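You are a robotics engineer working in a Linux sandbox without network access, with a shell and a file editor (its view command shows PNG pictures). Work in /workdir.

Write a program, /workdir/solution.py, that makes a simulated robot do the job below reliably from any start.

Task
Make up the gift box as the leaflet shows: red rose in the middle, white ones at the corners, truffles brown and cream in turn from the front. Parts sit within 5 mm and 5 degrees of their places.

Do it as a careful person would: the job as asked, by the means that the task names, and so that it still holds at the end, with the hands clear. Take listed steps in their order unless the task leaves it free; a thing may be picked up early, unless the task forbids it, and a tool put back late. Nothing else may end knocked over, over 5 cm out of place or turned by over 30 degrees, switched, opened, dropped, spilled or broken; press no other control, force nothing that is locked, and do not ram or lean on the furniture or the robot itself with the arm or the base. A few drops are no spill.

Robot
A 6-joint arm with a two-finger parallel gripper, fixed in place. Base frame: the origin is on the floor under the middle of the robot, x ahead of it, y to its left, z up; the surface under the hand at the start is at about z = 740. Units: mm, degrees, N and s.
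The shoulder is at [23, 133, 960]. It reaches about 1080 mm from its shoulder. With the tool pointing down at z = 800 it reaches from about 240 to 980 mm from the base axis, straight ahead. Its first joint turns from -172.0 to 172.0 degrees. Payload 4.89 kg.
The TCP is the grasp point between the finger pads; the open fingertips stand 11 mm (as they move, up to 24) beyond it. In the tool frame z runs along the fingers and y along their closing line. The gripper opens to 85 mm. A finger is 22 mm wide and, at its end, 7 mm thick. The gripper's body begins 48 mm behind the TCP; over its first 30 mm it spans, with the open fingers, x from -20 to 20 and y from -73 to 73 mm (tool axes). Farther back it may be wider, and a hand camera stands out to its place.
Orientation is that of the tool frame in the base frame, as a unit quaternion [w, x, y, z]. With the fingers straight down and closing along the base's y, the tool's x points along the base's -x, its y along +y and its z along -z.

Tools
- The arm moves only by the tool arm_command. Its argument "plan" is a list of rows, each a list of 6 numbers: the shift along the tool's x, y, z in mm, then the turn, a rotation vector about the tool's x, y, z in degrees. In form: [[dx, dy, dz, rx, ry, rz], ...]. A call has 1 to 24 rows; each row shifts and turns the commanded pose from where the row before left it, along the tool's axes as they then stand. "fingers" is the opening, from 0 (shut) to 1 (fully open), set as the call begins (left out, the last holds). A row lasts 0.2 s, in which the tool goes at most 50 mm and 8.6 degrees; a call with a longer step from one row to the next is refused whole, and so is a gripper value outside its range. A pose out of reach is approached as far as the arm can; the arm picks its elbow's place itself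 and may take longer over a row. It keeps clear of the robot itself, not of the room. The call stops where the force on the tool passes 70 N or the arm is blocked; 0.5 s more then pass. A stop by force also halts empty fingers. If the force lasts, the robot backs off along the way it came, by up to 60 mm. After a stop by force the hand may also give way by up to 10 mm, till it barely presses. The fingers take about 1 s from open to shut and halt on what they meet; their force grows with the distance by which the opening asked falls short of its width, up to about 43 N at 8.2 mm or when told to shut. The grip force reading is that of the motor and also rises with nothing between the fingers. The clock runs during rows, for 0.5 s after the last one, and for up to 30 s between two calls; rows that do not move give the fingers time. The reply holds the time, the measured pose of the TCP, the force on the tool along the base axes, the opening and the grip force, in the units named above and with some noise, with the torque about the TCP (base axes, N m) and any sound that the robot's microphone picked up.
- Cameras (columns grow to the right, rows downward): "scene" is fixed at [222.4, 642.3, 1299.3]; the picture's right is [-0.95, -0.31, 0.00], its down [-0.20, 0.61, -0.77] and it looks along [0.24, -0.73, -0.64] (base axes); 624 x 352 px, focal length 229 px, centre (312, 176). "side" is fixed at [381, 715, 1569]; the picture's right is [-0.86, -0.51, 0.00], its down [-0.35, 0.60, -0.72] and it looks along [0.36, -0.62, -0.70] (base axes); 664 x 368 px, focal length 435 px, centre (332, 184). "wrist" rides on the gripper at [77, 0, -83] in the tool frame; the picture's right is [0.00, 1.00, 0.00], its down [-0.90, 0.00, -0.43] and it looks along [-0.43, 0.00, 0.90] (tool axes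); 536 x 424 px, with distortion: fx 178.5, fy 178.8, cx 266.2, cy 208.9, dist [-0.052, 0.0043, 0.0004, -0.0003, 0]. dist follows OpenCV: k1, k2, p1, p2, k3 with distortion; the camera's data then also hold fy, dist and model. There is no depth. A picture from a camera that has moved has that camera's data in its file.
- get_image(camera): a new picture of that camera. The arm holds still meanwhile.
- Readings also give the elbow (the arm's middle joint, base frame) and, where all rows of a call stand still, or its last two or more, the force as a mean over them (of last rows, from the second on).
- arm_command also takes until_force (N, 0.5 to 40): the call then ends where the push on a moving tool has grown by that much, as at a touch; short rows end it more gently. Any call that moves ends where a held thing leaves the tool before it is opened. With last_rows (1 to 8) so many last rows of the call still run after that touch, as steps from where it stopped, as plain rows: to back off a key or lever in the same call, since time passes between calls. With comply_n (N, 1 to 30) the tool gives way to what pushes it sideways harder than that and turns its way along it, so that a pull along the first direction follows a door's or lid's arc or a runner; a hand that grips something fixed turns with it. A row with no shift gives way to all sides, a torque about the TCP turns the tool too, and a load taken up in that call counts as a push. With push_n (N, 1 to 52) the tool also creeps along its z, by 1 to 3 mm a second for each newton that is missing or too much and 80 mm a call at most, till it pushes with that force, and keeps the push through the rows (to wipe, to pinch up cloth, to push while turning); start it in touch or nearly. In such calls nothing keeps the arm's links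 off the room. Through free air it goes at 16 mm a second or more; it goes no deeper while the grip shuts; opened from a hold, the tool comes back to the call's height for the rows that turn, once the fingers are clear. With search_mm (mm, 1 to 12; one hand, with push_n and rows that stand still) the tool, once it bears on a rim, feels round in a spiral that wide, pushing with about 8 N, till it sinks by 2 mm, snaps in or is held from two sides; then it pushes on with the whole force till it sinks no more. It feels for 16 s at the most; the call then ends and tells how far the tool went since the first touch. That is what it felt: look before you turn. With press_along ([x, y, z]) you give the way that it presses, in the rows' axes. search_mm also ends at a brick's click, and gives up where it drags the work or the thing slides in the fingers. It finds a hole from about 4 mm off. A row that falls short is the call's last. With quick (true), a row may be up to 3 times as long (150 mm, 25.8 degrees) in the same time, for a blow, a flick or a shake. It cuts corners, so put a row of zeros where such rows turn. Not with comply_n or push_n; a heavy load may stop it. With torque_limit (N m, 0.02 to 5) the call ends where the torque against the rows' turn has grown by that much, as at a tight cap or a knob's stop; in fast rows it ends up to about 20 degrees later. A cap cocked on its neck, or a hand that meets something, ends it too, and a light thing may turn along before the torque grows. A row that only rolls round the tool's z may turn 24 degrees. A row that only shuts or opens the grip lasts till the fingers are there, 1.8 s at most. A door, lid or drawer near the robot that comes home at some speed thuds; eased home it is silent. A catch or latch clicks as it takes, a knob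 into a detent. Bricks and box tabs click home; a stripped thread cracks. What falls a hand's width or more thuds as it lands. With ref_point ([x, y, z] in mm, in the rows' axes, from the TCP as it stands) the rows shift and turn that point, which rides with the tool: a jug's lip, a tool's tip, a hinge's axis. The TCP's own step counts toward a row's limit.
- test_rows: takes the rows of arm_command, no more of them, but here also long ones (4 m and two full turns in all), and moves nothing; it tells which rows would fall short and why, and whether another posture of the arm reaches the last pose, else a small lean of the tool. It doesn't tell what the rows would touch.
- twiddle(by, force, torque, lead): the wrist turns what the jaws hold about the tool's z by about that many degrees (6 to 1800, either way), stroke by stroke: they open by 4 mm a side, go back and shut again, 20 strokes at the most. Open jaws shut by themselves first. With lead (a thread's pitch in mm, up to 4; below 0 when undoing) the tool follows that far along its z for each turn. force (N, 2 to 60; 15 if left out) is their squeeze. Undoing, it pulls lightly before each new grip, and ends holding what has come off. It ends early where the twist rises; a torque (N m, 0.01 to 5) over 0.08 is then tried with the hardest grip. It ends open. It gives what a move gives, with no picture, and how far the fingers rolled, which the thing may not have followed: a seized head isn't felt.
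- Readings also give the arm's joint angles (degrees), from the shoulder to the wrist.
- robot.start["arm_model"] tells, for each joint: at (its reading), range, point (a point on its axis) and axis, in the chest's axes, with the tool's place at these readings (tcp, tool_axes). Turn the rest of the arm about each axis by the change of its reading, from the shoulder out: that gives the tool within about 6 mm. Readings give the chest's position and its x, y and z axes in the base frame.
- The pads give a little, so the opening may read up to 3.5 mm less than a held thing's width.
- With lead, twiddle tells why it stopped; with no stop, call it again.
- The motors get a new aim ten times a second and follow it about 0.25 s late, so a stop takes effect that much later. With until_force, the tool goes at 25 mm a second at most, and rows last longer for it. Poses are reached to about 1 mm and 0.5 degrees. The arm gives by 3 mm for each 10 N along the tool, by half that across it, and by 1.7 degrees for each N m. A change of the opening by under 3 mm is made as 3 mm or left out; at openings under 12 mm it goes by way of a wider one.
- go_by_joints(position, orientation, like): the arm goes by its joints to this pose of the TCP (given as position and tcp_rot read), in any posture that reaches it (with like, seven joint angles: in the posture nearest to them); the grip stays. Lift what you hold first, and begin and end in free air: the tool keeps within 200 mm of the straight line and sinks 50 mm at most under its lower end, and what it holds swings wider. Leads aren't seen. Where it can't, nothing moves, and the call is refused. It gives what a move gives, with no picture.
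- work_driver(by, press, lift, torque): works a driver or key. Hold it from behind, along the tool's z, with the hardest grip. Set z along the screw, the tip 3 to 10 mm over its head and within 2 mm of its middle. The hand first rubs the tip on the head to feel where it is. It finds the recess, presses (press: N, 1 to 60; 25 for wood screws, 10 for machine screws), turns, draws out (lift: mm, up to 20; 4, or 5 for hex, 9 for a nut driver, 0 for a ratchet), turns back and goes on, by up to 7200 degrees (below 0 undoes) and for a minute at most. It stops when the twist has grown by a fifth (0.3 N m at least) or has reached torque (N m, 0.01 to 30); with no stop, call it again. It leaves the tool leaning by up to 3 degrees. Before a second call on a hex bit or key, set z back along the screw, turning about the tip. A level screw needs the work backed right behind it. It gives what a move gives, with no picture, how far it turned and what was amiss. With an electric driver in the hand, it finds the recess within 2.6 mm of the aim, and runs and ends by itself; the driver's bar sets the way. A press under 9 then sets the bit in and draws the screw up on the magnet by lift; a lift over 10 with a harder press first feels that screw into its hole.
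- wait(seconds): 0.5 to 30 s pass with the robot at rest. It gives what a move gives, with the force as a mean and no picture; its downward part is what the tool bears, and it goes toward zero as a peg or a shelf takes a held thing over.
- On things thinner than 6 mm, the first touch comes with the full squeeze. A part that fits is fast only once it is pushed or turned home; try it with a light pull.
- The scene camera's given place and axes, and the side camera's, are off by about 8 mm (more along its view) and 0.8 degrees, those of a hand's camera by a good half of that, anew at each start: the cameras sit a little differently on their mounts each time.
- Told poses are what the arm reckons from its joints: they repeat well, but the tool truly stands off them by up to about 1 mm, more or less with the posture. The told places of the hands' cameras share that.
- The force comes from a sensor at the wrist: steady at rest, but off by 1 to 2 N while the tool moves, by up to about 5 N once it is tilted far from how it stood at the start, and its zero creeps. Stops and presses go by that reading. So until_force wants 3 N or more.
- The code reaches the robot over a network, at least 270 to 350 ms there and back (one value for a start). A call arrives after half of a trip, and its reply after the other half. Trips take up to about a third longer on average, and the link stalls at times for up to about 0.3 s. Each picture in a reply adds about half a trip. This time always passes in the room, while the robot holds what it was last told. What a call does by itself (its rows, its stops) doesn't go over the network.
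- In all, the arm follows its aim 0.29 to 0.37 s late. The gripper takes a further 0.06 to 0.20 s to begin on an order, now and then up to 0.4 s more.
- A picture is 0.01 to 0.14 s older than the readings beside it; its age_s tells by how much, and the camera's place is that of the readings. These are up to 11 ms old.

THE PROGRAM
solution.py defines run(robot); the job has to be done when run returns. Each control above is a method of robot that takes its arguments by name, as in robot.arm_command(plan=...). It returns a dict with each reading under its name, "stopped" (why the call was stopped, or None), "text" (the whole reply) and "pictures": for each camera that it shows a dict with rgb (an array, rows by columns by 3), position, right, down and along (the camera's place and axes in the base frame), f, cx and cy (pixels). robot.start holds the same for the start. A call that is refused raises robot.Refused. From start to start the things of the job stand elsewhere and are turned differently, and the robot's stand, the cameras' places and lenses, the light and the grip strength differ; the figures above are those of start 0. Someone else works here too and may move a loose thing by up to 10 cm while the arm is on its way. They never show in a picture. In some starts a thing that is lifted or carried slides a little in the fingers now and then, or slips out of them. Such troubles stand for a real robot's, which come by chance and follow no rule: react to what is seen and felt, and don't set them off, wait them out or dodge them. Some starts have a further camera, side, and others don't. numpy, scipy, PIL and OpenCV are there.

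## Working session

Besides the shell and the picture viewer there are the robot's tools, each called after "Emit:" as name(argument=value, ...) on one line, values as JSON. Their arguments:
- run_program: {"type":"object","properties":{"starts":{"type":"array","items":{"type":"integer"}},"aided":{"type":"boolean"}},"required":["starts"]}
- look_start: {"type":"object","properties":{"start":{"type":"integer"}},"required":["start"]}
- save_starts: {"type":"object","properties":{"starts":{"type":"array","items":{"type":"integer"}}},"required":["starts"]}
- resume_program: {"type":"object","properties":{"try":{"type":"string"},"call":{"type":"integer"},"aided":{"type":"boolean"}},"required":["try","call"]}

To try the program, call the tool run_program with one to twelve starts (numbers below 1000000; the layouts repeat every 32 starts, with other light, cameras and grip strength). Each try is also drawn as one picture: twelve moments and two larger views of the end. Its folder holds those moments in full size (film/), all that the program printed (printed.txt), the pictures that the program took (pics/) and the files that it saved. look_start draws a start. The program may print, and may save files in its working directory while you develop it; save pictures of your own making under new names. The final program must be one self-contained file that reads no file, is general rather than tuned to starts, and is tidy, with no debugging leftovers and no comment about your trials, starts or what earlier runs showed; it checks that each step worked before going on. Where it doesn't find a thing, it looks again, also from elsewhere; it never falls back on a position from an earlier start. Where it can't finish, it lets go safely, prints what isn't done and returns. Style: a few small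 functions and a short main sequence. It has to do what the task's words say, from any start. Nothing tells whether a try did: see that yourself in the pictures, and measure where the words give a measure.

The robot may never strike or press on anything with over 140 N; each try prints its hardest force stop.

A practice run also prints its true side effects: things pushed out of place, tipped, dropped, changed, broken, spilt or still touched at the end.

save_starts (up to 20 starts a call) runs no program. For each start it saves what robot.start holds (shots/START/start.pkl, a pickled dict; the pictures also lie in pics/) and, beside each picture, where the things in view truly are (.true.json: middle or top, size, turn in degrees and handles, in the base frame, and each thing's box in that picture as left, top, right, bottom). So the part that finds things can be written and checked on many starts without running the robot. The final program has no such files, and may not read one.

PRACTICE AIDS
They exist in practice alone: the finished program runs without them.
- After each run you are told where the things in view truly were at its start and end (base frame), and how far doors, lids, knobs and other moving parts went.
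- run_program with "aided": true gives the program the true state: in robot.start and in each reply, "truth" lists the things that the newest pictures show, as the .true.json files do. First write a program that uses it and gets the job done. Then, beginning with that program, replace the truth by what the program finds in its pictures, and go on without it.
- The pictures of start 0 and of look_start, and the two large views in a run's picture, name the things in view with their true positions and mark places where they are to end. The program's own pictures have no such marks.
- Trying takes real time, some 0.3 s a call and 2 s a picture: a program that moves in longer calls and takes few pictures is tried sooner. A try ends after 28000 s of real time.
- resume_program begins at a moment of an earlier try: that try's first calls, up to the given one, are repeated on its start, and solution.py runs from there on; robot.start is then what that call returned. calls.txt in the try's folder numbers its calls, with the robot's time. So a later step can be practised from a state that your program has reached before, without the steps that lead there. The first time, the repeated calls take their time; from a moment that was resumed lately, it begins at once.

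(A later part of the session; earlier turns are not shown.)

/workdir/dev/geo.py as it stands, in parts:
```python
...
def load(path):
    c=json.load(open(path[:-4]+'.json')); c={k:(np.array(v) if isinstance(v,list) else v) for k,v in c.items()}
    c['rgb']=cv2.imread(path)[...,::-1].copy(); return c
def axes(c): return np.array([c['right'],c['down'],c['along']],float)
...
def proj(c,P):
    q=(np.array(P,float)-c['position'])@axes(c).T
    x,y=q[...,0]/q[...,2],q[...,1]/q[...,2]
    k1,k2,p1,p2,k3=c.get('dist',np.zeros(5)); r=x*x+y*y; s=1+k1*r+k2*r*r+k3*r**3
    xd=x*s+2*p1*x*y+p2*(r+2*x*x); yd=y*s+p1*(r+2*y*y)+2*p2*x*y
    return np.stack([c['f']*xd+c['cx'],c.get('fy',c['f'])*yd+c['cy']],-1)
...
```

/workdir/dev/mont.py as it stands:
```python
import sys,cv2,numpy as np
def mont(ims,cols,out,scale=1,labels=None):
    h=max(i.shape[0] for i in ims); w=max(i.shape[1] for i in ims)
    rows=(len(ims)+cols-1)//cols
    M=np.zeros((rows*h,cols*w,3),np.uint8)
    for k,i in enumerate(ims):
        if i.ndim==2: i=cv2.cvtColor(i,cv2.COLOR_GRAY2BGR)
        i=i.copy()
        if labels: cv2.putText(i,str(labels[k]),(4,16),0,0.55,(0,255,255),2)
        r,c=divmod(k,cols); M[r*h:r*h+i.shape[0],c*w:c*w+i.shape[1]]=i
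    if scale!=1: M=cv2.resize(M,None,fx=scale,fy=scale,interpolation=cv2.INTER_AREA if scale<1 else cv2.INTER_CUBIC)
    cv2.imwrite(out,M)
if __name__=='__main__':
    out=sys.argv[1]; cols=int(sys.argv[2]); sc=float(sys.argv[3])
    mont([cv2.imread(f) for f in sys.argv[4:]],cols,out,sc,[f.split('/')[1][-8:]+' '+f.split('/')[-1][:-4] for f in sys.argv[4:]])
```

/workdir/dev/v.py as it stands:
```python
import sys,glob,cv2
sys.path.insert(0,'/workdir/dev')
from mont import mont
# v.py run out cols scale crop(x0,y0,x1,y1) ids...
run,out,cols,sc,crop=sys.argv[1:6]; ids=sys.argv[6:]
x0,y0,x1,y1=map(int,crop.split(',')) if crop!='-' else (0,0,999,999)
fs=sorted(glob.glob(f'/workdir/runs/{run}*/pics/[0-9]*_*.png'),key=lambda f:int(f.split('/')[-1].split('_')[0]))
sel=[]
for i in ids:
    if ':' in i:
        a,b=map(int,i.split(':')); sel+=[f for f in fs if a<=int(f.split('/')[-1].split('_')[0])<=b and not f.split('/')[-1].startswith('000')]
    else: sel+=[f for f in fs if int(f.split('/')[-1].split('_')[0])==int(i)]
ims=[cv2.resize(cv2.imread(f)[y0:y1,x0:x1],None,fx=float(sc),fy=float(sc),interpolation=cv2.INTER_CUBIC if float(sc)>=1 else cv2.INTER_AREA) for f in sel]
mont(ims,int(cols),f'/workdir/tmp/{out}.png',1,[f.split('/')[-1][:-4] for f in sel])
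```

Emit:
run_program(starts=[0], aided=true)

```text
start 0: the program ran to its end; ended at 297 s after 172 calls; force stops 0; side effects: none; picture: runs/005_start0/film.png
truly, at the start (base frame, mm): wooden gift box middle [757.0, 39.0, 770.0], turned -90.0 degrees; plywood divider middle [603.0, 87.0, 771.0], turned 14.0 degrees; plastic liner middle [646.0, -205.0, 758.0], turned -91.0 degrees; foam bar middle [849.0, -140.0, 762.0], turned -1.0 degrees; foam bar middle [906.0, -274.0, 762.0], turned -30.0 degrees; foam bar middle [881.0, -438.0, 762.0], turned -51.0 degrees; short rose middle [760.0, 441.0, 795.0], turned -70.0 degrees; short rose middle [831.0, 469.0, 795.0], turned -30.0 degrees; short rose middle [740.0, 274.0, 795.0], turned 10.0 degrees; short rose middle [810.0, 300.0, 795.0], turned 50.0 degrees; short rose middle [884.0, 324.0, 795.0], turned 90.0 degrees; short rose middle [686.0, 414.0, 795.0], turned 130.0 degrees; short rose middle [855.0, 395.0, 795.0], turned 170.0 degrees; short rose middle [714.0, 343.0, 795.0], turned -150.0 degrees; short rose middle [785.0, 369.0, 795.0], turned -110.0 degrees; truffle insert middle [640.0, -478.0, 765.0], turned 133.0 degrees
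truly, at the end (base frame, mm): wooden gift box middle [758.0, 39.0, 770.0], turned -90.0 degrees; plywood divider middle [603.0, 87.0, 771.0], turned 14.0 degrees; plastic liner middle [646.0, -205.0, 758.0], turned -91.0 degrees; foam bar middle [849.0, -140.0, 762.0], turned -1.0 degrees; foam bar middle [906.0, -274.0, 762.0], turned -30.0 degrees; foam bar middle [881.0, -438.0, 762.0], turned -51.0 degrees; short rose middle [717.0, 438.0, 795.0], turned -58.0 degrees; short rose middle [783.0, 477.0, 795.0], turned -20.0 degrees; short rose middle [727.0, 270.0, 795.0], turned 20.0 degrees; short rose middle [791.0, 305.0, 795.0], turned 59.0 degrees; short rose middle [863.0, 343.0, 795.0], turned 100.0 degrees; short rose middle [657.0, 399.0, 795.0], turned 101.0 degrees; short rose middle [821.0, 406.0, 795.0], turned 178.0 degrees; short rose middle [693.0, 335.0, 795.0], turned -141.0 degrees; short rose middle [759.0, 371.0, 795.0], turned -100.0 degrees; truffle insert middle [640.0, -478.0, 765.0], turned 133.0 degrees
 -0.1  0.7] 0.41 F [0.2, 0.1, -0.5] gap 84.8 0.0 stop None t 189.8 []
go [600. 330. 810.] err [-0.2 -0.5 -0.6] 0.33 F [-1.6, -0.8, 0.6] gap 84.8 0.1 stop None t 191.6 []
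go [600. 330. 900.] err [-0.1  0.2  0.2] 0.26 F [-0.5, 0.3, -0.7] gap 84.8 0.0 stop None t 193.8 []
go [590.  87. 900.] err [ 0.2  0.2 -0.2] 0.26 F [0.2, 0.4, 0.4] gap 84.8 0.0 stop None t 196.2 []
go [590.  87. 830.] err [-0.3  0.2  0.2] 0.44 F [-0.6, 0.6, -0.6] gap 84.8 0.0 stop None t 197.9 []
go [590.  87. 830.] err [-0.2 -0.5 -0.3] 0.17 F [-0.7, 0.7, -0.1] gap 84.8 0.0 stop None t 203.2 []
go [590.  87. 830.] err [-0.3 -0.4 -0.5] 0.19 F [-0.6, 0.2, 0.4] gap 84.8 0.0 stop None t 210.7 []
go [590.  87. 830.] err [ 0.  -0.3 -0.4] 0.32 F [-0.5, -0.2, 0.3] gap 84.8 0.1 stop None t 215.5 []
go [590.  87. 900.] err [ 0.4 -0.3 -0.3] 0.0 F [0.4, 0.2, 0.0] gap 84.8 0.0 stop None t 222.2 []
go [ 646. -205.  900.] err [-0.5 -0.1 -0.5] 0.11 F [0.2, 0.8, -0.3] gap 84.8 0.1 stop None t 225.6 []
go [ 646. -205.  830.] err [ 0.2 -0.1  0.5] 0.11 F [-0.2, 0.7, 0.0] gap 84.8 0.0 stop None t 227.8 []
go [ 646. -205.  830.] err [-0.3 -0.2  0.6] 0.23 F [-0.2, 0.2, -0.5] gap 84.8 0.2 stop None t 233.1 []
go [ 646. -205.  830.] err [1.2 2.4 0.6] 125.9 F [-0.2, 0.2, 0.1] gap 84.8 0.1 stop None t 237.6 []
go [ 646. -205.  900.] err [-0.4 -0.2  0.4] 0.32 F [-0.1, 0.5, -0.9] gap 84.8 0.1 stop None t 244.2 []
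go [ 640. -478.  900.] err [-0.7  0.   0.1] 0.26 F [0.2, 0.4, -0.4] gap 84.8 0.0 stop None t 246.7 []
go [ 640. -478.  815.] err [ 0.2 -0.7 -0.2] 0.31 F [-0.4, 0.9, 0.4] gap 84.8 0.1 stop None t 248.9 []
go [ 640. -478.  815.] err [ 1.6  1.  -0.3] 7.26 F [-0.1, 0.3, -0.1] gap 84.8 0.1 stop None t 254.2 []
go [ 640. -478.  815.] err [-0.3  0.1 -0.1] 0.21 F [-0.6, 0.8, -0.9] gap 84.8 0.1 stop None t 261.5 []
go [ 640. -478.  815.] err [-0.6  0.   0. ] 0.13 F [-0.1, 0.6, -0.1] gap 84.8 0.0 stop None t 266.8 []
go [ 640. -478.  900.] err [-0.9 -0.1 -1.1] 0.54 F [-0.7, -0.2, -0.2] gap 84.8 0.0 stop None t 273.2 []
go [ 849. -140.  900.] err [-0.4 -0.7 -0.8] 0.23 F [-0.4, 0.6, -0.6] gap 84.8 0.0 stop None t 276.9 []
go [ 849. -140.  810.] err [-0.6  0.   1.2] 0.2 F [-0.1, 1.0, 2.0] gap 85.2 0.8 stop None t 278.3 []
go [ 849. -140.  810.] err [-0.1  0.  -1.2] 0.26 F [-0.4, 0.2, 0.0] gap 84.8 0.0 stop None t 284.5 []
go [ 849. -140.  810.] err [0.2 0.9 1. ] 0.37 F [-0.5, 0.3, -0.1] gap 84.8 0.0 stop None t 291.9 []
go [ 849. -140.  900.] err [ 0.2  0.1 -0.3] 0.28 F [-0.3, 0.4, -0.7] gap 84.8 0.1 stop None t 297.2 []
```

```bash
cd /workdir; head -n 105 runs/005_start0/printed.txt | cut -c1-150; ls runs/005_start0/pics/*wrist.png | xargs -n1 basename | tr '\n' ' '
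```

```text
go [757.  39. 950.] err [ 0.3 -0.3 -0.2] 0.11 F [-0.1, -0.2, 0.4] gap 85.2 0.0 stop None t 2.6 []
-- still rows
[757.2, 38.9, 949.8] [0.001, -0.001, 1.0, 0.0] 4.0
[757.2, 38.8, 949.8] [0.001, -0.001, 1.0, 0.0] 5.4
-- corrections
go [757.  39. 950.] err [ 0.2 -0.2 -0.2] 0.16 F [-0.1, -0.1, -0.1] gap 85.2 0.1 stop None t 6.6 []
go [757.  39. 950.] err [-0.1  0.8 -0.2] 0.16 F [0.1, 0.0, 0.4] gap 85.2 0.0 stop None t 7.8 []
go [757.  39. 950.] err [-0.8 -0.4 -0.1] 0.62 F [0.0, 0.2, 0.3] gap 85.2 0.0 stop None t 9.0 []
go [757.  39. 950.] err [ 0.2 -0.2  0.8] 0.16 F [0.0, 0.2, -0.1] gap 85.2 0.1 stop None t 10.2 []
go [757.  39. 950.] err [ 0.3 -0.3  0.2] 0.16 F [0.2, 0.1, -0.2] gap 85.2 0.0 stop None t 11.4 []
-- small steps
0.3 [757.2, 38.7, 950.2] [0.001, -0.001, 1.0, 0.0] 12.5
0.3 [757.2, 38.7, 950.2] [0.001, -0.001, 1.0, 0.0] 13.7
0.3 [756.3, 39.4, 949.9] [0.001, -0.001, 1.0, 0.0] 14.9
0.3 [756.3, 39.3, 949.9] [0.001, -0.001, 1.0, 0.0] 16.1
-0.3 [756.3, 39.3, 949.9] [0.001, -0.001, 1.0, 0.0] 17.3
-0.3 [756.3, 39.3, 949.9] [0.001, -0.001, 1.0, 0.0] 18.5
-0.3 [757.3, 39.4, 949.8] [0.001, -0.001, 1.0, 0.0] 19.6
-0.3 [757.3, 39.4, 949.8] [0.001, -0.001, 1.0, 0.0] 20.8
1 [756.1, 39.2, 949.9] [0.001, -0.001, 1.0, 0.0] 22.0
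1 [755.2, 38.7, 949.8] [0.001, -0.001, 1.0, 0.0] 23.2
-1 [756.2, 39.0, 949.8] [0.001, -0.001, 1.0, 0.0] 24.4
-1 [757.1, 39.5, 949.8] [0.001, -0.001, 1.0, 0.0] 25.6
go [757.  39. 950.] err [ 0.4 -0.4 -0.1] 0.16 F [0.1, 0.0, 0.2] gap 85.2 0.0 stop None t 26.8 []
go [757.  39. 900.] err [-0.4  0.   0.6] 0.23 F [1.1, 0.9, 0.1] gap 85.2 0.0 stop None t 30.2 []
go [757.  39. 900.] err [ 0.  -0.3 -0.2] 0.39 F [-1.0, -0.8, 0.1] gap 85.2 0.0 stop None t 34.3 []
go [757.  39. 900.] err [ 0.2  0.  -0.4] 0.6 F [0.0, 0.3, -0.2] gap 85.2 0.1 stop None t 39.5 []
go [757.  39. 920.] err [0.7 0.3 0.2] 0.24 F [-1.2, 0.5, -1.6] gap 85.2 0.1 stop None t 42.9 []
go [757.  39. 900.] err [-0.7 -0.9  0.1] 0.39 F [0.1, -0.1, 0.4] gap 85.2 0.0 stop None t 47.8 []
go [757.  39. 900.] err [0.3 0.9 0.6] 0.18 F [-1.5, -0.6, 0.1] gap 85.2 0.1 stop None t 51.3 []
go [757.  39. 850.] err [-0.1 -1.1  0. ] 0.36 F [-0.2, 0.7, 0.0] gap 85.2 0.0 stop None t 57.2 []
go [757.  39. 920.] err [-0.9 -0.1  0.2] 0.47 F [-0.2, 0.0, -0.1] gap 85.2 0.1 stop None t 61.3 []
go [757.  39. 900.] err [0.4 0.1 0.1] 0.2 F [-0.3, 0.1, 0.2] gap 85.2 0.0 stop None t 64.7 []
go [757.  39. 920.] err [-0.2 -0.4 -0.5] 0.4 F [0.2, -0.3, 0.8] gap 85.2 0.0 stop None t 68.2 []
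go [757.  39. 900.] err [0.7 0.1 0.1] 0.22 F [-0.6, -0.6, 0.0] gap 85.2 0.1 stop None t 72.8 []
go [757.  39. 870.] err [-0.3  0.  -0.2] 0.19 F [0.2, 0.5, 0.2] gap 85.2 0.1 stop None t 78.6 []
go [757.  39. 900.] err [ 0.8 -0.1 -0.1] 0.44 F [0.5, 0.0, 0.3] gap 85.2 0.1 stop None t 82.8 []
go [757.  39. 900.] err [ 0.1 -0.2  0.4] 0.24 F [-1.0, 1.4, -0.9] gap 85.2 0.0 stop None t 86.6 []
go [757.  39. 900.] err [0.1 0.4 0. ] 0.38 F [0.0, 0.4, 0.3] gap 85.2 0.0 stop None t 90.1 []
grip 85 -> 85.2 0.1 F [-0.4, 0.4, 0.1] [756.9  39.5 899.8] None t 92.3
go [757.  39. 780.] err [-0.3  0.  -0.1] 0.23 F [-0.3, -0.1, -0.1] gap 85.2 0.0 stop None t 93.8 []
go [757.  39. 745.] err [-0.1 -0.3 14. ] 0.23 F [-0.3, 0.4, 0.3] gap 85.2 0.0 stop stopped in row 13: the force on the tool changed by as much as was 
touch 85 85.2 [757.0, 38.7, 759.1] [-0.5, 0.3, 0.1]
go [757.  39. 790.] err [-0.5  0.6 -0.4] 0.62 F [-0.4, 0.2, -0.3] gap 85.2 0.1 stop None t 99.8 []
grip 70 -> 70.4 0.1 F [0.0, 0.0, -0.2] [756.7  39.8 789.7] None t 102.4
go [757.  39. 780.] err [ 0.2 -0.4  0.9] 0.26 F [-0.3, 0.3, 0.4] gap 70.4 0.1 stop None t 103.6 []
go [757.  39. 745.] err [ 0.2 -0.6 19.6] 0.23 F [0.4, 0.6, 0.9] gap 70.4 1.0 stop stopped in row 11: the force on the tool changed by as much as was a
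touch 70 70.4 [757.2, 38.4, 764.6] [0.2, 0.8, 0.6]
go [757.  39. 790.] err [ 0.  -0.6 -0.9] 0.34 F [-0.4, 0.4, -0.2] gap 70.4 0.0 stop None t 109.2 []
grip 55 -> 55.2 0.1 F [-0.2, 0.2, -0.3] [757.1  38.4 789.3] None t 111.6
go [757.  39. 780.] err [0.  0.6 0.9] 0.23 F [0.0, 0.4, 0.0] gap 55.2 0.0 stop None t 112.7 []
go [757.  39. 745.] err [-0.1  0.2 23.2] 0.23 F [0.2, 0.6, 0.2] gap 55.2 0.1 stop stopped in row 9: the force on the tool changed by as much as was as
touch 55 55.2 [756.9, 39.2, 768.2] [-0.1, 0.2, -0.1]
go [757.  39. 790.] err [-0.3  0.4 -0.6] 0.41 F [0.0, 0.2, -0.2] gap 55.2 0.0 stop None t 117.9 []
grip 40 -> 40.4 0.1 F [-0.1, 0.2, 0.1] [756.7  39.5 789.4] None t 121.0
go [757.  39. 780.] err [ 0.5 -0.6  0.6] 0.4 F [-0.6, 0.6, 0.2] gap 40.4 0.1 stop None t 122.2 []
go [757.  39. 745.] err [ 0.2 -0.7 25.7] 0.38 F [0.2, 0.2, 0.7] gap 40.4 0.2 stop stopped in row 8: the force on the tool changed by as much as was as
touch 40 40.4 [757.2, 38.3, 770.8] [-0.5, 0.1, 0.4]
go [757.  39. 790.] err [-0.4  0.3 -0.5] 0.28 F [-0.4, 0.4, -0.3] gap 40.4 0.1 stop None t 127.1 []
grip 25 -> 25.2 0.0 F [-0.5, 0.4, -0.3] [756.7  39.1 789.7] None t 129.7
go [757.  39. 780.] err [0.3 0.  0.6] 0.34 F [0.3, 0.3, -0.2] gap 25.2 0.2 stop None t 130.9 []
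go [757.  39. 745.] err [ 0.   0.  27.1] 0.28 F [0.3, 0.4, 0.5] gap 25.2 0.2 stop stopped in row 7: the force on the tool changed by as much as was as
touch 25 25.2 [757.0, 39.0, 772.1] [-0.3, 0.3, 0.1]
go [757.  39. 790.] err [-0.1  0.  -0.7] 0.38 F [-0.3, 0.1, -0.5] gap 25.2 0.2 stop None t 135.7 []
grip 10 -> 10.4 0.0 F [0.2, 0.2, -0.1] [757.9  39.1 789.4] None t 138.8
go [757.  39. 780.] err [-0.9  0.9  0.5] 0.53 F [0.0, 0.2, 0.1] gap 10.4 0.0 stop None t 140.3 []
go [757.  39. 745.] err [ 0.  -0.5 27.5] 0.47 F [0.0, 0.3, 0.7] gap 10.4 0.0 stop stopped in row 7: the force on the tool changed by as much as was as
touch 10 10.4 [756.9, 38.5, 772.5] [-0.4, 0.2, 0.1]
go [757.  39. 790.] err [ 0.1  0.6 -0.1] 0.41 F [-0.5, 0.2, 0.0] gap 10.4 0.0 stop None t 145.2 []
grip 0 -> 0.0 31.7 F [-0.6, 0.3, -0.2] [757.2  39.6 790. ] None t 147.8
go [757.  39. 780.] err [-0.3 -0.7  0. ] 0.32 F [-0.5, 0.0, 0.3] gap 0.0 31.7 stop None t 149.0 []
go [757.  39. 745.] err [-0.5 -1.  27.1] 0.26 F [0.0, 0.4, 1.0] gap 0.0 31.4 stop stopped in row 7: the force on the tool changed by as much as was as
touch 0 0.0 [756.5, 38.0, 772.1] [-0.7, 0.3, 0.3]
go [757.  39. 790.] err [ 0.2  0.5 -0.5] 0.41 F [0.0, 0.1, 0.3] gap 0.0 31.6 stop None t 153.7 []
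go [757.  39. 900.] err [-0.5  0.3  0.3] 0.16 F [-0.2, 0.5, -0.2] gap 0.0 31.1 stop None t 155.8 []
go [780. 560. 900.] err [-1.3 -5.8 -1.5] 0.23 F [-0.2, 0.1, 0.3] gap 0.0 30.7 stop None t 159.4 []
go [780. 560. 780.] err [-0.3 -0.3  0.6] 0.11 F [0.1, 0.5, -0.2] gap 0.0 30.7 stop None t 161.0 []
go [780. 560. 745.] err [-0.3 -0.5 19.2] 0.11 F [-0.5, 0.0, 0.4] gap 0.0 31.4 stop stopped in row 10: the force on the tool changed by as much as was 
touch table 0.0 [779.7, 559.5, 764.2] [-0.3, 0.2, 0.0]
time: 165.2
position: [779.7, 559.5, 764.2]
tcp_rot: [0.001, 0.0, 1.0, 0.0]
wrist_force: [-0.3, 0.2, 0.0]
mean force: [-0.5, 0.21, 0.38]
moment: [-0.02, -0.05, 0.01]
finger_gap: 0.0
grasp_force: 30.9
joint angles: [29.4, 76.4, 0.0, 21.5, 98.0, 90.0, 29.4]
elbow: [415.8, 209.1, 1060.0]
chest position: [0.1, -0.0, 960.1]
chest axes: [[1.0, 0.0, 0.0], [0.0, 1.0, 0.0], [0.0, 0.0, 1.0]]
go [780. 560. 900.] err [ -0.2  -1.1 -21.1] 0.16 F [-0.8, 0.5, 0.0] gap 0.0 31.1 stop None t 167.1 []
grip 85 -> 84.8 0.1 F [-0.6, 0.2, -0.4] [779.7 558.8 878.5] None t 170.5
go [600. 330. 800.] err [-0.5 -0.4  0.7] 0.32 F [-0.3, 0.4, -0.3] gap 84.8 0.0 stop None t 173.2 []
go [600. 330. 800.] err [-0.3 -0.3 -0.3] 0.21 F [-0.1, 0.7, 0.2] gap 84.8 0.1 stop None t 178.0 []
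go [600. 330. 800.] err [-0.1  0.  -0.8] 0.12 F [-0.2, 0.1, 0.1] gap 84.8 0.1 stop None t 184.9 []
go [600. 330. 900.] err [-0.5 -0.1  0.7] 0.41 F [0.2, 0.1, -0.5] gap 84.8 0.0 stop None t 189.8 []
go [600. 330. 810.] err [-0.2 -0.5 -0.6] 0.33 F [-1.6, -0.8, 0.6] gap 84.8 0.1 stop None t 191.6 []
go [600. 330. 900.] err [-0.1  0.2  0.2] 0.26 F [-0.5, 0.3, -0.7] gap 84.8 0.0 stop None t 193.8 []
go [590.  87. 900.] err [ 0.2  0.2 -0.2] 0.26 F [0.2, 0.4, 0.4] gap 84.8 0.0 stop None t 196.2 []
go [590.  87. 830.] err [-0.3  0.2  0.2] 0.44 F [-0.6, 0.6, -0.6] gap 84.8 0.0 stop None t 197.9 []
go [590.  87. 830.] err [-0.2 -0.5 -0.3] 0.17 F [-0.7, 0.7, -0.1] gap 84.8 0.0 stop None t 203.2 []
go [590.  87. 830.] err [-0.3 -0.4 -0.5] 0.19 F [-0.6, 0.2, 0.4] gap 84.8 0.0 stop None t 210.7 []
go [590.  87. 830.] err [ 0.  -0.3 -0.4] 0.32 F [-0.5, -0.2, 0.3] gap 84.8 0.1 stop None t 215.5 []
go [590.  87. 900.] err [ 0.4 -0.3 -0.3] 0.0 F [0.4, 0.2, 0.0] gap 84.8 0.0 stop None t 222.2 []
000_wrist.png 027_wrist.png 031_wrist.png 035_wrist.png 039_wrist.png 042_wrist.png 046_wrist.png 050_wrist.png 054_wrist.png 059_wrist.png 062_wrist.png 066_wrist.png 070_wrist.png 074_wrist.png 077_wrist.png 099_wrist.png 112_wrist.png 125_wrist.png 138_wrist.png 141_wrist.png 145_wrist.png 148_wrist.png 154_wrist.png 157_wrist.png 161_wrist.png 164_wrist.png 170_wrist.png 174_wrist.png 177_wrist.png 183_wrist.png 186_wrist.png 190_wrist.png 193_wrist.png 199_wrist.png 202_wrist.png 206_wrist.png 
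```

```bash
cd /workdir; python3 dev/mont.py tmp/m.png 6 0.6 $(for i in $(seq 0 29); do echo shots/$i/pics/000_wrist.png; done); python3 dev/v.py 005 a 4 0.9 - 27:138; cat runs/005_start0/pics/027_wrist.json;  cat runs/005_start0/pics/039_wrist.json; cat shots/5/pics/000_wrist.json
```

```text
{"position": [680.0, 37.1, 1032.2], "right": [-0.0019, 1.0, 0.0004], "down": [0.9027, 0.0016, 0.4304], "along": [0.4304, 0.0012, -0.9027], "f": 178.5, "cx": 266.2, "cy": 208.9, "fy": 178.8, "dist": [-0.052, 0.0043, 0.0004, -0.0003, 0], "model": "radial", "age_s": 0.032}{"position": [756.0, -40.0, 981.3], "right": [-1.0, 0.0033, -0.0007], "down": [0.0027, 0.8979, 0.4403], "along": [0.0021, 0.4403, -0.8979], "f": 178.5, "cx": 266.2, "cy": 208.9, "fy": 178.8, "dist": [-0.052, 0.0043, 0.0004, -0.0003, 0], "model": "radial", "age_s": 0.023}{"position": [313.3, 260.2, 1098.2], "right": [0.0005, 1.0, -0.0013], "down": [0.9027, 0.0001, 0.4302], "along": [0.4302, -0.0014, -0.9027], "f": 178.5, "cx": 266.2, "cy": 208.9, "fy": 178.8, "dist": [-0.052, 0.0043, 0.0004, -0.0003, 0], "model": "radial", "age_s": 0.068}
```

View /workdir/tmp/m.png

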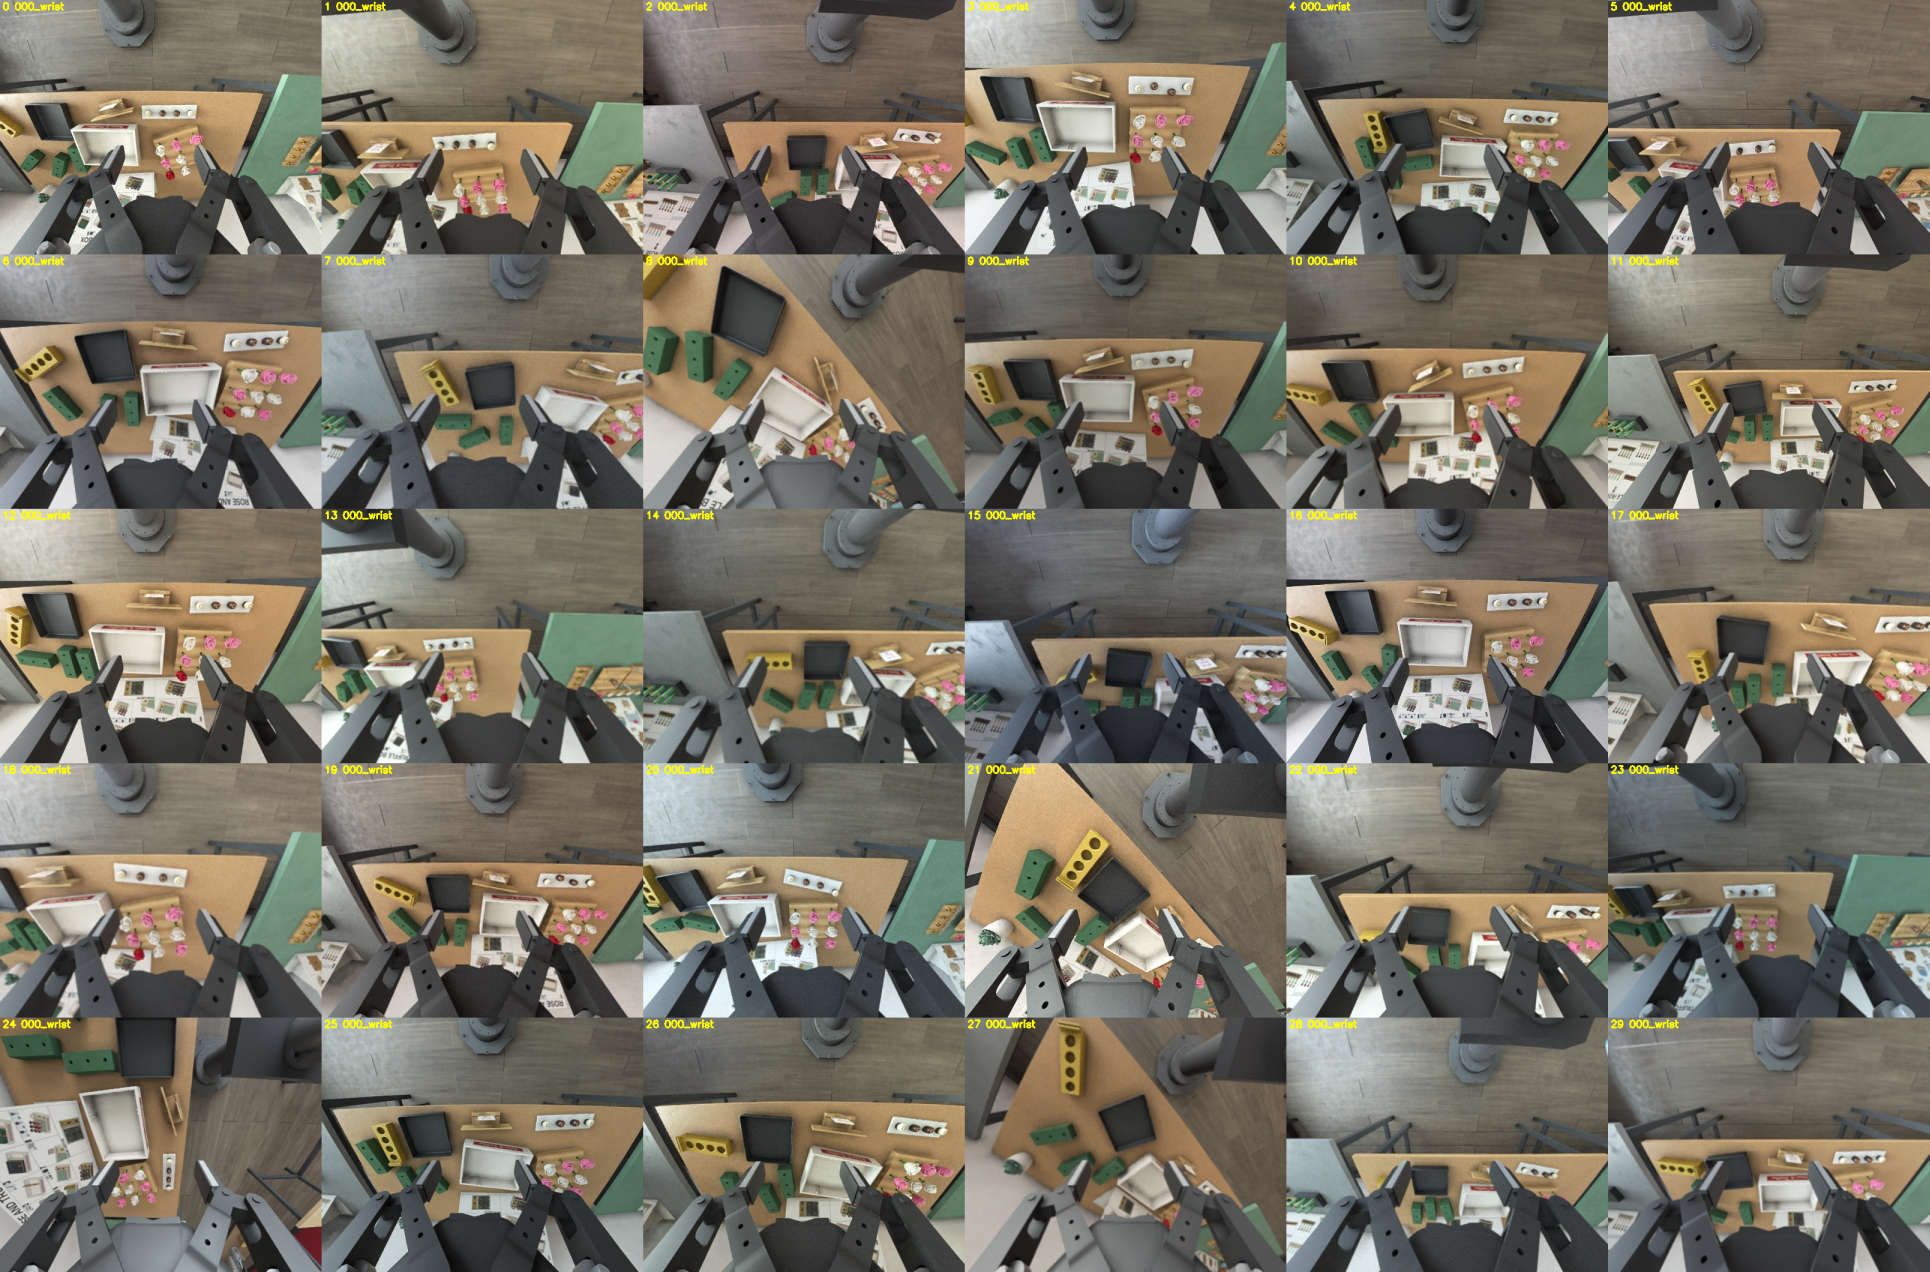

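View /workdir/tmp/a.png

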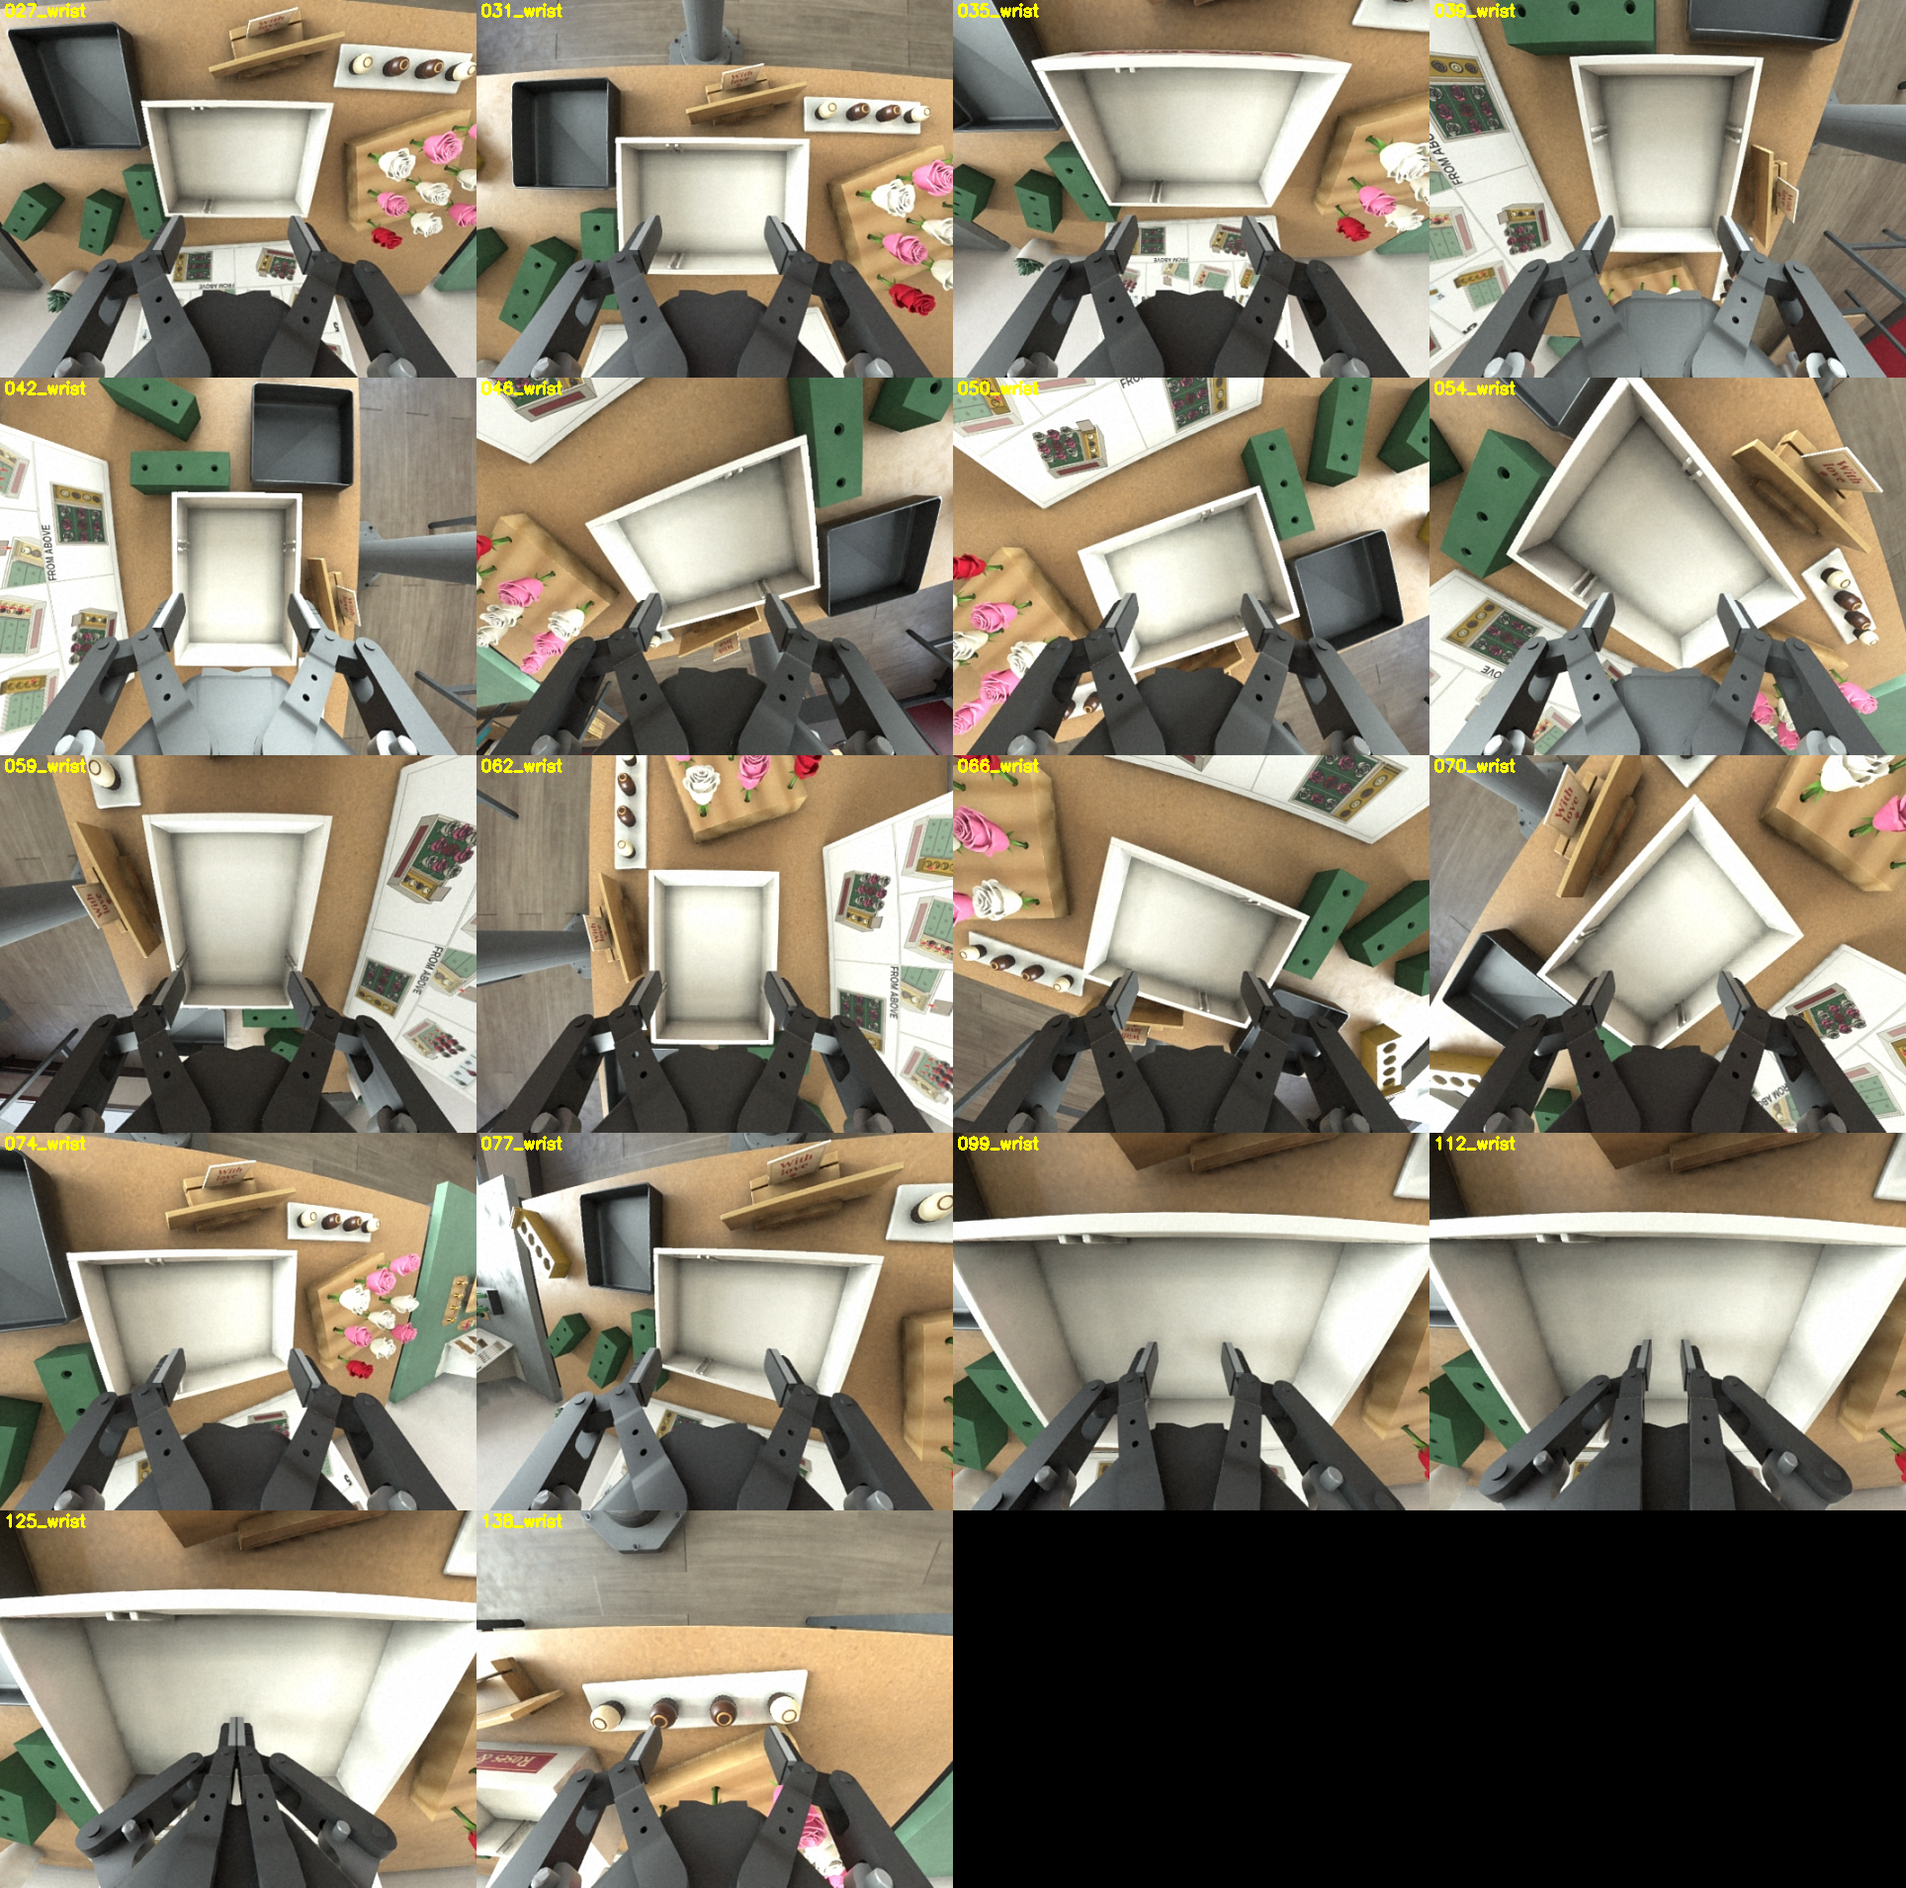

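```bash
cd /workdir; cat > dev/cal1.py <<'E'
import sys; sys.path.insert(0,'/workdir/dev')
from geo import *
from scipy.spatial.transform import Rotation as Rot
from scipy.optimize import least_squares
import glob
def corrected(c,m):
    d=dict(c); A=axes(c); d['position']=c['position']+m[:3]@A
    B=Rot.from_rotvec(m[3:6],degrees=True).as_matrix().T@A
    d['right'],d['down'],d['along']=B
    if len(m)>6: d['f']=c['f']*(1+m[6]/100); d['fy']=c['fy']*(1+m[6]/100); d['cx']=c['cx']+m[7]; d['cy']=c['cy']+m[8]
    return d
def rect(w,h,z,step=5):
    P=[];N=[]
    for s in(-1,1):
        for t in np.arange(-w/2+4,w/2-3,step): P.append([t,s*h/2,z]);N.append([0,s,0])
        for t in np.arange(-h/2+4,h/2-3,step): P.append([s*w/2,t,z]);N.append([s,0,0])
    return np.array(P),np.array(N,float)
def place(P,q):
    return P@Rot.from_euler('z',q[3],degrees=True).as_matrix().T+q[:3]
def find(c,P,N,r):
    uv=proj(c,P); T=np.cross(N,[0,0,1]); t=proj(c,P+T*.5)-uv; t/=np.linalg.norm(t,axis=1)[:,None]
    n=np.c_[t[:,1],-t[:,0]]; n*=np.sign(((proj(c,P+N*.5)-uv)*n).sum(1))[:,None]
    o=np.arange(-r,r+.01,.25)
    g=cv2.GaussianBlur(c['rgb'][...,2].astype(np.float32),(0,0),.6)
    S=0
    for k in(-1,0,1):
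        X=(uv[:,None]+o[None,:,None]*n[:,None]+k*t[:,None]).astype(np.float32)
        S=S+cv2.remap(g,X[...,0],X[...,1],cv2.INTER_CUBIC)/3
    D=S[:,:-4]-S[:,4:]; k=D.argmax(1); i=np.arange(len(P)); k=np.clip(k,1,D.shape[1]-2)
    a,b,d=D[i,k-1],D[i,k],D[i,k+1]; off=o[k+2]+.25*np.clip((a-d)/(2*(a-2*b+d)-1e-6),-1,1)
    ok=(b>20)&(uv[:,0]>5)&(uv[:,0]<530)&(uv[:,1]>5)&((uv[:,1]<232)|((abs(uv[:,0]-266)<45)&(uv[:,1]<310)))
    Q=np.array([757,39,0])
    ok&=((c['position']-P)*N).sum(1)<2
    return uv+off[:,None]*n,n,ok
if __name__=='__main__':
    fs=sorted(glob.glob('runs/005_start0/pics/0*_wrist.png'))[1:15]
    V=[load(f) for f in fs]
    P,N=rect(268,194,60)
    for free in (6,9):
        x=np.r_[757,39,740,-90,0,np.zeros(free)]
        for r in (12,6,3,2):
            obs=[find(corrected(c,x[5:]),place(P,x),place(N,np.r_[0,0,0,x[3]]),r) for c in V]
            def res(x,split=False):
                o=[(((proj(corrected(c,x[5:]),place(P,x))-uv)*n).sum(1)+x[4])[ok] for c,(uv,n,ok) in zip(V,obs)]
                return o if split else np.concatenate(o)
            s=least_squares(res,x,loss='cauchy',f_scale=max(.4,r/8)); x=s.x
        print(x.round(2),np.median(abs(s.fun)),len(s.fun))
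        print(np.sqrt(np.diag(np.linalg.inv(s.jac.T@s.jac))).round(2)*.3)
        if free==6: np.save('tmp/m0.npy',x[5:])
        for c,(uv,n,ok),f in zip(V,obs,fs):
            cc=corrected(c,x[5:])
            t=least_squares(lambda q:(((proj(cc,place(P,q))-uv)*n).sum(1)+x[4])[ok],x[:4],loss='cauchy',f_scale=.4)
            print(f[-13:],(t.x-x[:4]).round(2),np.median(abs(t.fun)).round(2),ok.sum())
E
python3 dev/cal1.py
```

```text
[ 7.5651e+02  3.7510e+01  7.3869e+02 -9.0010e+01  3.5000e-01 -1.1000e-01
 -2.5900e+00 -1.1400e+01 -9.0000e-02  1.9000e-01 -3.7000e-01] 0.12060462095350084 1652
[0.015 0.018 0.114 0.024 0.033 0.087 0.09  0.075 0.018 0.018 0.021]
027_wrist.png [-0.07 -0.12 -0.24  0.02] 0.09 151
031_wrist.png [-0.06 -0.1   0.2  -0.05] 0.09 115
035_wrist.png [-0.32 -0.03  0.18 -0.09] 0.08 116
039_wrist.png [ 0.03 -0.04  0.14 -0.03] 0.14 136
042_wrist.png [-0.08 -0.13 -0.21  0.08] 0.1 92
046_wrist.png [ 0.05 -0.06  0.26  0.01] 0.07 135
050_wrist.png [-0.08 -0.11  0.59  0.04] 0.07 102
054_wrist.png [ 0.    0.09 -0.03  0.  ] 0.07 99
059_wrist.png [ 0.01  0.1  -0.39 -0.01] 0.07 134
062_wrist.png [-0.15  0.21 -0.29  0.02] 0.09 92
066_wrist.png [-0.08 -0.    0.22  0.04] 0.06 125
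070_wrist.png [ 0.04 -0.03 -0.24 -0.02] 0.06 104
074_wrist.png [ 0.02  0.05 -0.25 -0.01] 0.08 126
077_wrist.png [0.05 0.26 0.14 0.01] 0.14 125
[ 7.5651e+02  3.7490e+01  7.3905e+02 -9.0040e+01  4.0000e-02 -3.3000e-01
 -2.5400e+00 -1.2120e+01 -2.0000e-02  8.0000e-02 -3.5000e-01  5.6000e-01
 -6.3000e-01 -2.8000e-01] 0.10639601166141763 1649
[0.012 0.018 0.126 0.024 0.06  0.087 0.12  0.207 0.03  0.024 0.021 0.117
 0.102 0.144]
027_wrist.png [-0.02 -0.   -0.17  0.02] 0.07 151
031_wrist.png [-0.09 -0.08  0.06 -0.06] 0.1 115
035_wrist.png [ 0.02 -0.    0.16 -0.01] 0.1 116
039_wrist.png [ 0.01 -0.01  0.18 -0.03] 0.13 136
042_wrist.png [-0.16  0.03 -0.12  0.08] 0.11 92
046_wrist.png [0.08 0.03 0.29 0.01] 0.07 135
050_wrist.png [-0.07 -0.06  0.45  0.03] 0.06 101
054_wrist.png [-0.01  0.   -0.03  0.01] 0.05 99
059_wrist.png [ 0.02  0.11 -0.35 -0.01] 0.07 134
062_wrist.png [-0.08  0.1  -0.21  0.01] 0.09 92
066_wrist.png [-0.04  0.02  0.08  0.03] 0.07 125
070_wrist.png [-0.01 -0.12 -0.29 -0.02] 0.04 103
074_wrist.png [-0.02  0.04 -0.11 -0.02] 0.07 125
077_wrist.png [ 0.05  0.18 -0.08  0.02] 0.1 125
```

```bash
cd /workdir; cat >> dev/geo.py <<'E'
from scipy.spatial.transform import Rotation as Rot
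def corrected(c,m):
    d=dict(c); A=axes(c); d['position']=c['position']+m[:3]@A
    B=Rot.from_rotvec(m[3:6],degrees=True).as_matrix().T@A
    d['right'],d['down'],d['along']=B
    return d
def plane(c,o,ex,ey,xr,yr,res,grid=10,lab=None):
    """view of a plane: picture right=ex, picture up=ey"""
    xs=np.arange(xr[0],xr[1],res); ys=np.arange(yr[1],yr[0],-res)
    u,v=np.meshgrid(xs,ys); P=np.array(o,float)+u[...,None]*np.array(ex,float)+v[...,None]*np.array(ey,float)
    uv=proj(c,P).astype(np.float32)
    im=cv2.remap(c['rgb'],uv[...,0],uv[...,1],cv2.INTER_CUBIC)[...,::-1].copy()
    if grid:
        for x in np.arange(np.ceil(xr[0]/grid)*grid,xr[1],grid):
            X=int(round((x-xr[0])/res)); cv2.putText(im,str(int(x)),(X-8,im.shape[0]-4),0,.35,(255,0,0),1)
            for y in np.arange(np.ceil(yr[0]/grid)*grid,yr[1],grid):
                Y=int(round((yr[1]-y)/res)); cv2.drawMarker(im,(X,Y),(255,0,0),0,5,1)
        for y in np.arange(np.ceil(yr[0]/grid)*grid,yr[1],grid):
            cv2.putText(im,str(int(y)),(2,int((yr[1]-y)/res)+4),0,.35,(255,0,0),1)
    if lab: cv2.putText(im,str(lab),(30,14),0,.5,(0,255,255),2)
    return im
def dirs(yaw):
    a=np.radians(yaw); return np.array([np.cos(a),np.sin(a),0]),np.array([-np.sin(a),np.cos(a),0])
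Z=np.array([0,0,1.])
E
python3 - <<'E'
import sys; sys.path.insert(0,'/workdir/dev')
from geo import *
from mont import mont
m=np.load('/workdir/tmp/m0.npy')
def V(r,i):
    import glob
    return corrected(load(glob.glob(f'/workdir/runs/{r:03d}*/pics/{i:03d}_wrist.png')[0]),m)
o=np.array([756.5,37.5,738.7]); ex,ey=dirs(-90)
ims=[plane(V(4,28),o+60*Z,ex,ey,(20,140),(-105,-65),.125,lab='front top z60'),
plane(V(5,112),o+60*Z,ex,ey,(20,140),(-105,-65),.125,lab='front top'),
plane(V(5,46),o+60*Z,ex,ey,(20,140),(65,105),.125,lab='back top'),
plane(V(5,54),o+60*Z,ex,ey,(20,140),(-105,-65),.125,lab='front top'),
plane(V(4,28),o+85*ey,ex,Z,(20,140),(0,65),.125,lab='back wall y85'),
plane(V(5,39),o+85*ey,ex,Z,(20,140),(0,65),.125,lab='back wall y85'),
plane(V(4,45),o+85*ey,ex,Z,(20,140),(0,65),.125,lab='back wall y85'),
plane(V(5,46),o-85*ey,ex,Z,(20,140),(0,65),.125,lab='front wall y85'),
]
mont(ims,2,'/workdir/tmp/a.png')
E
```

```text
(no output)
```

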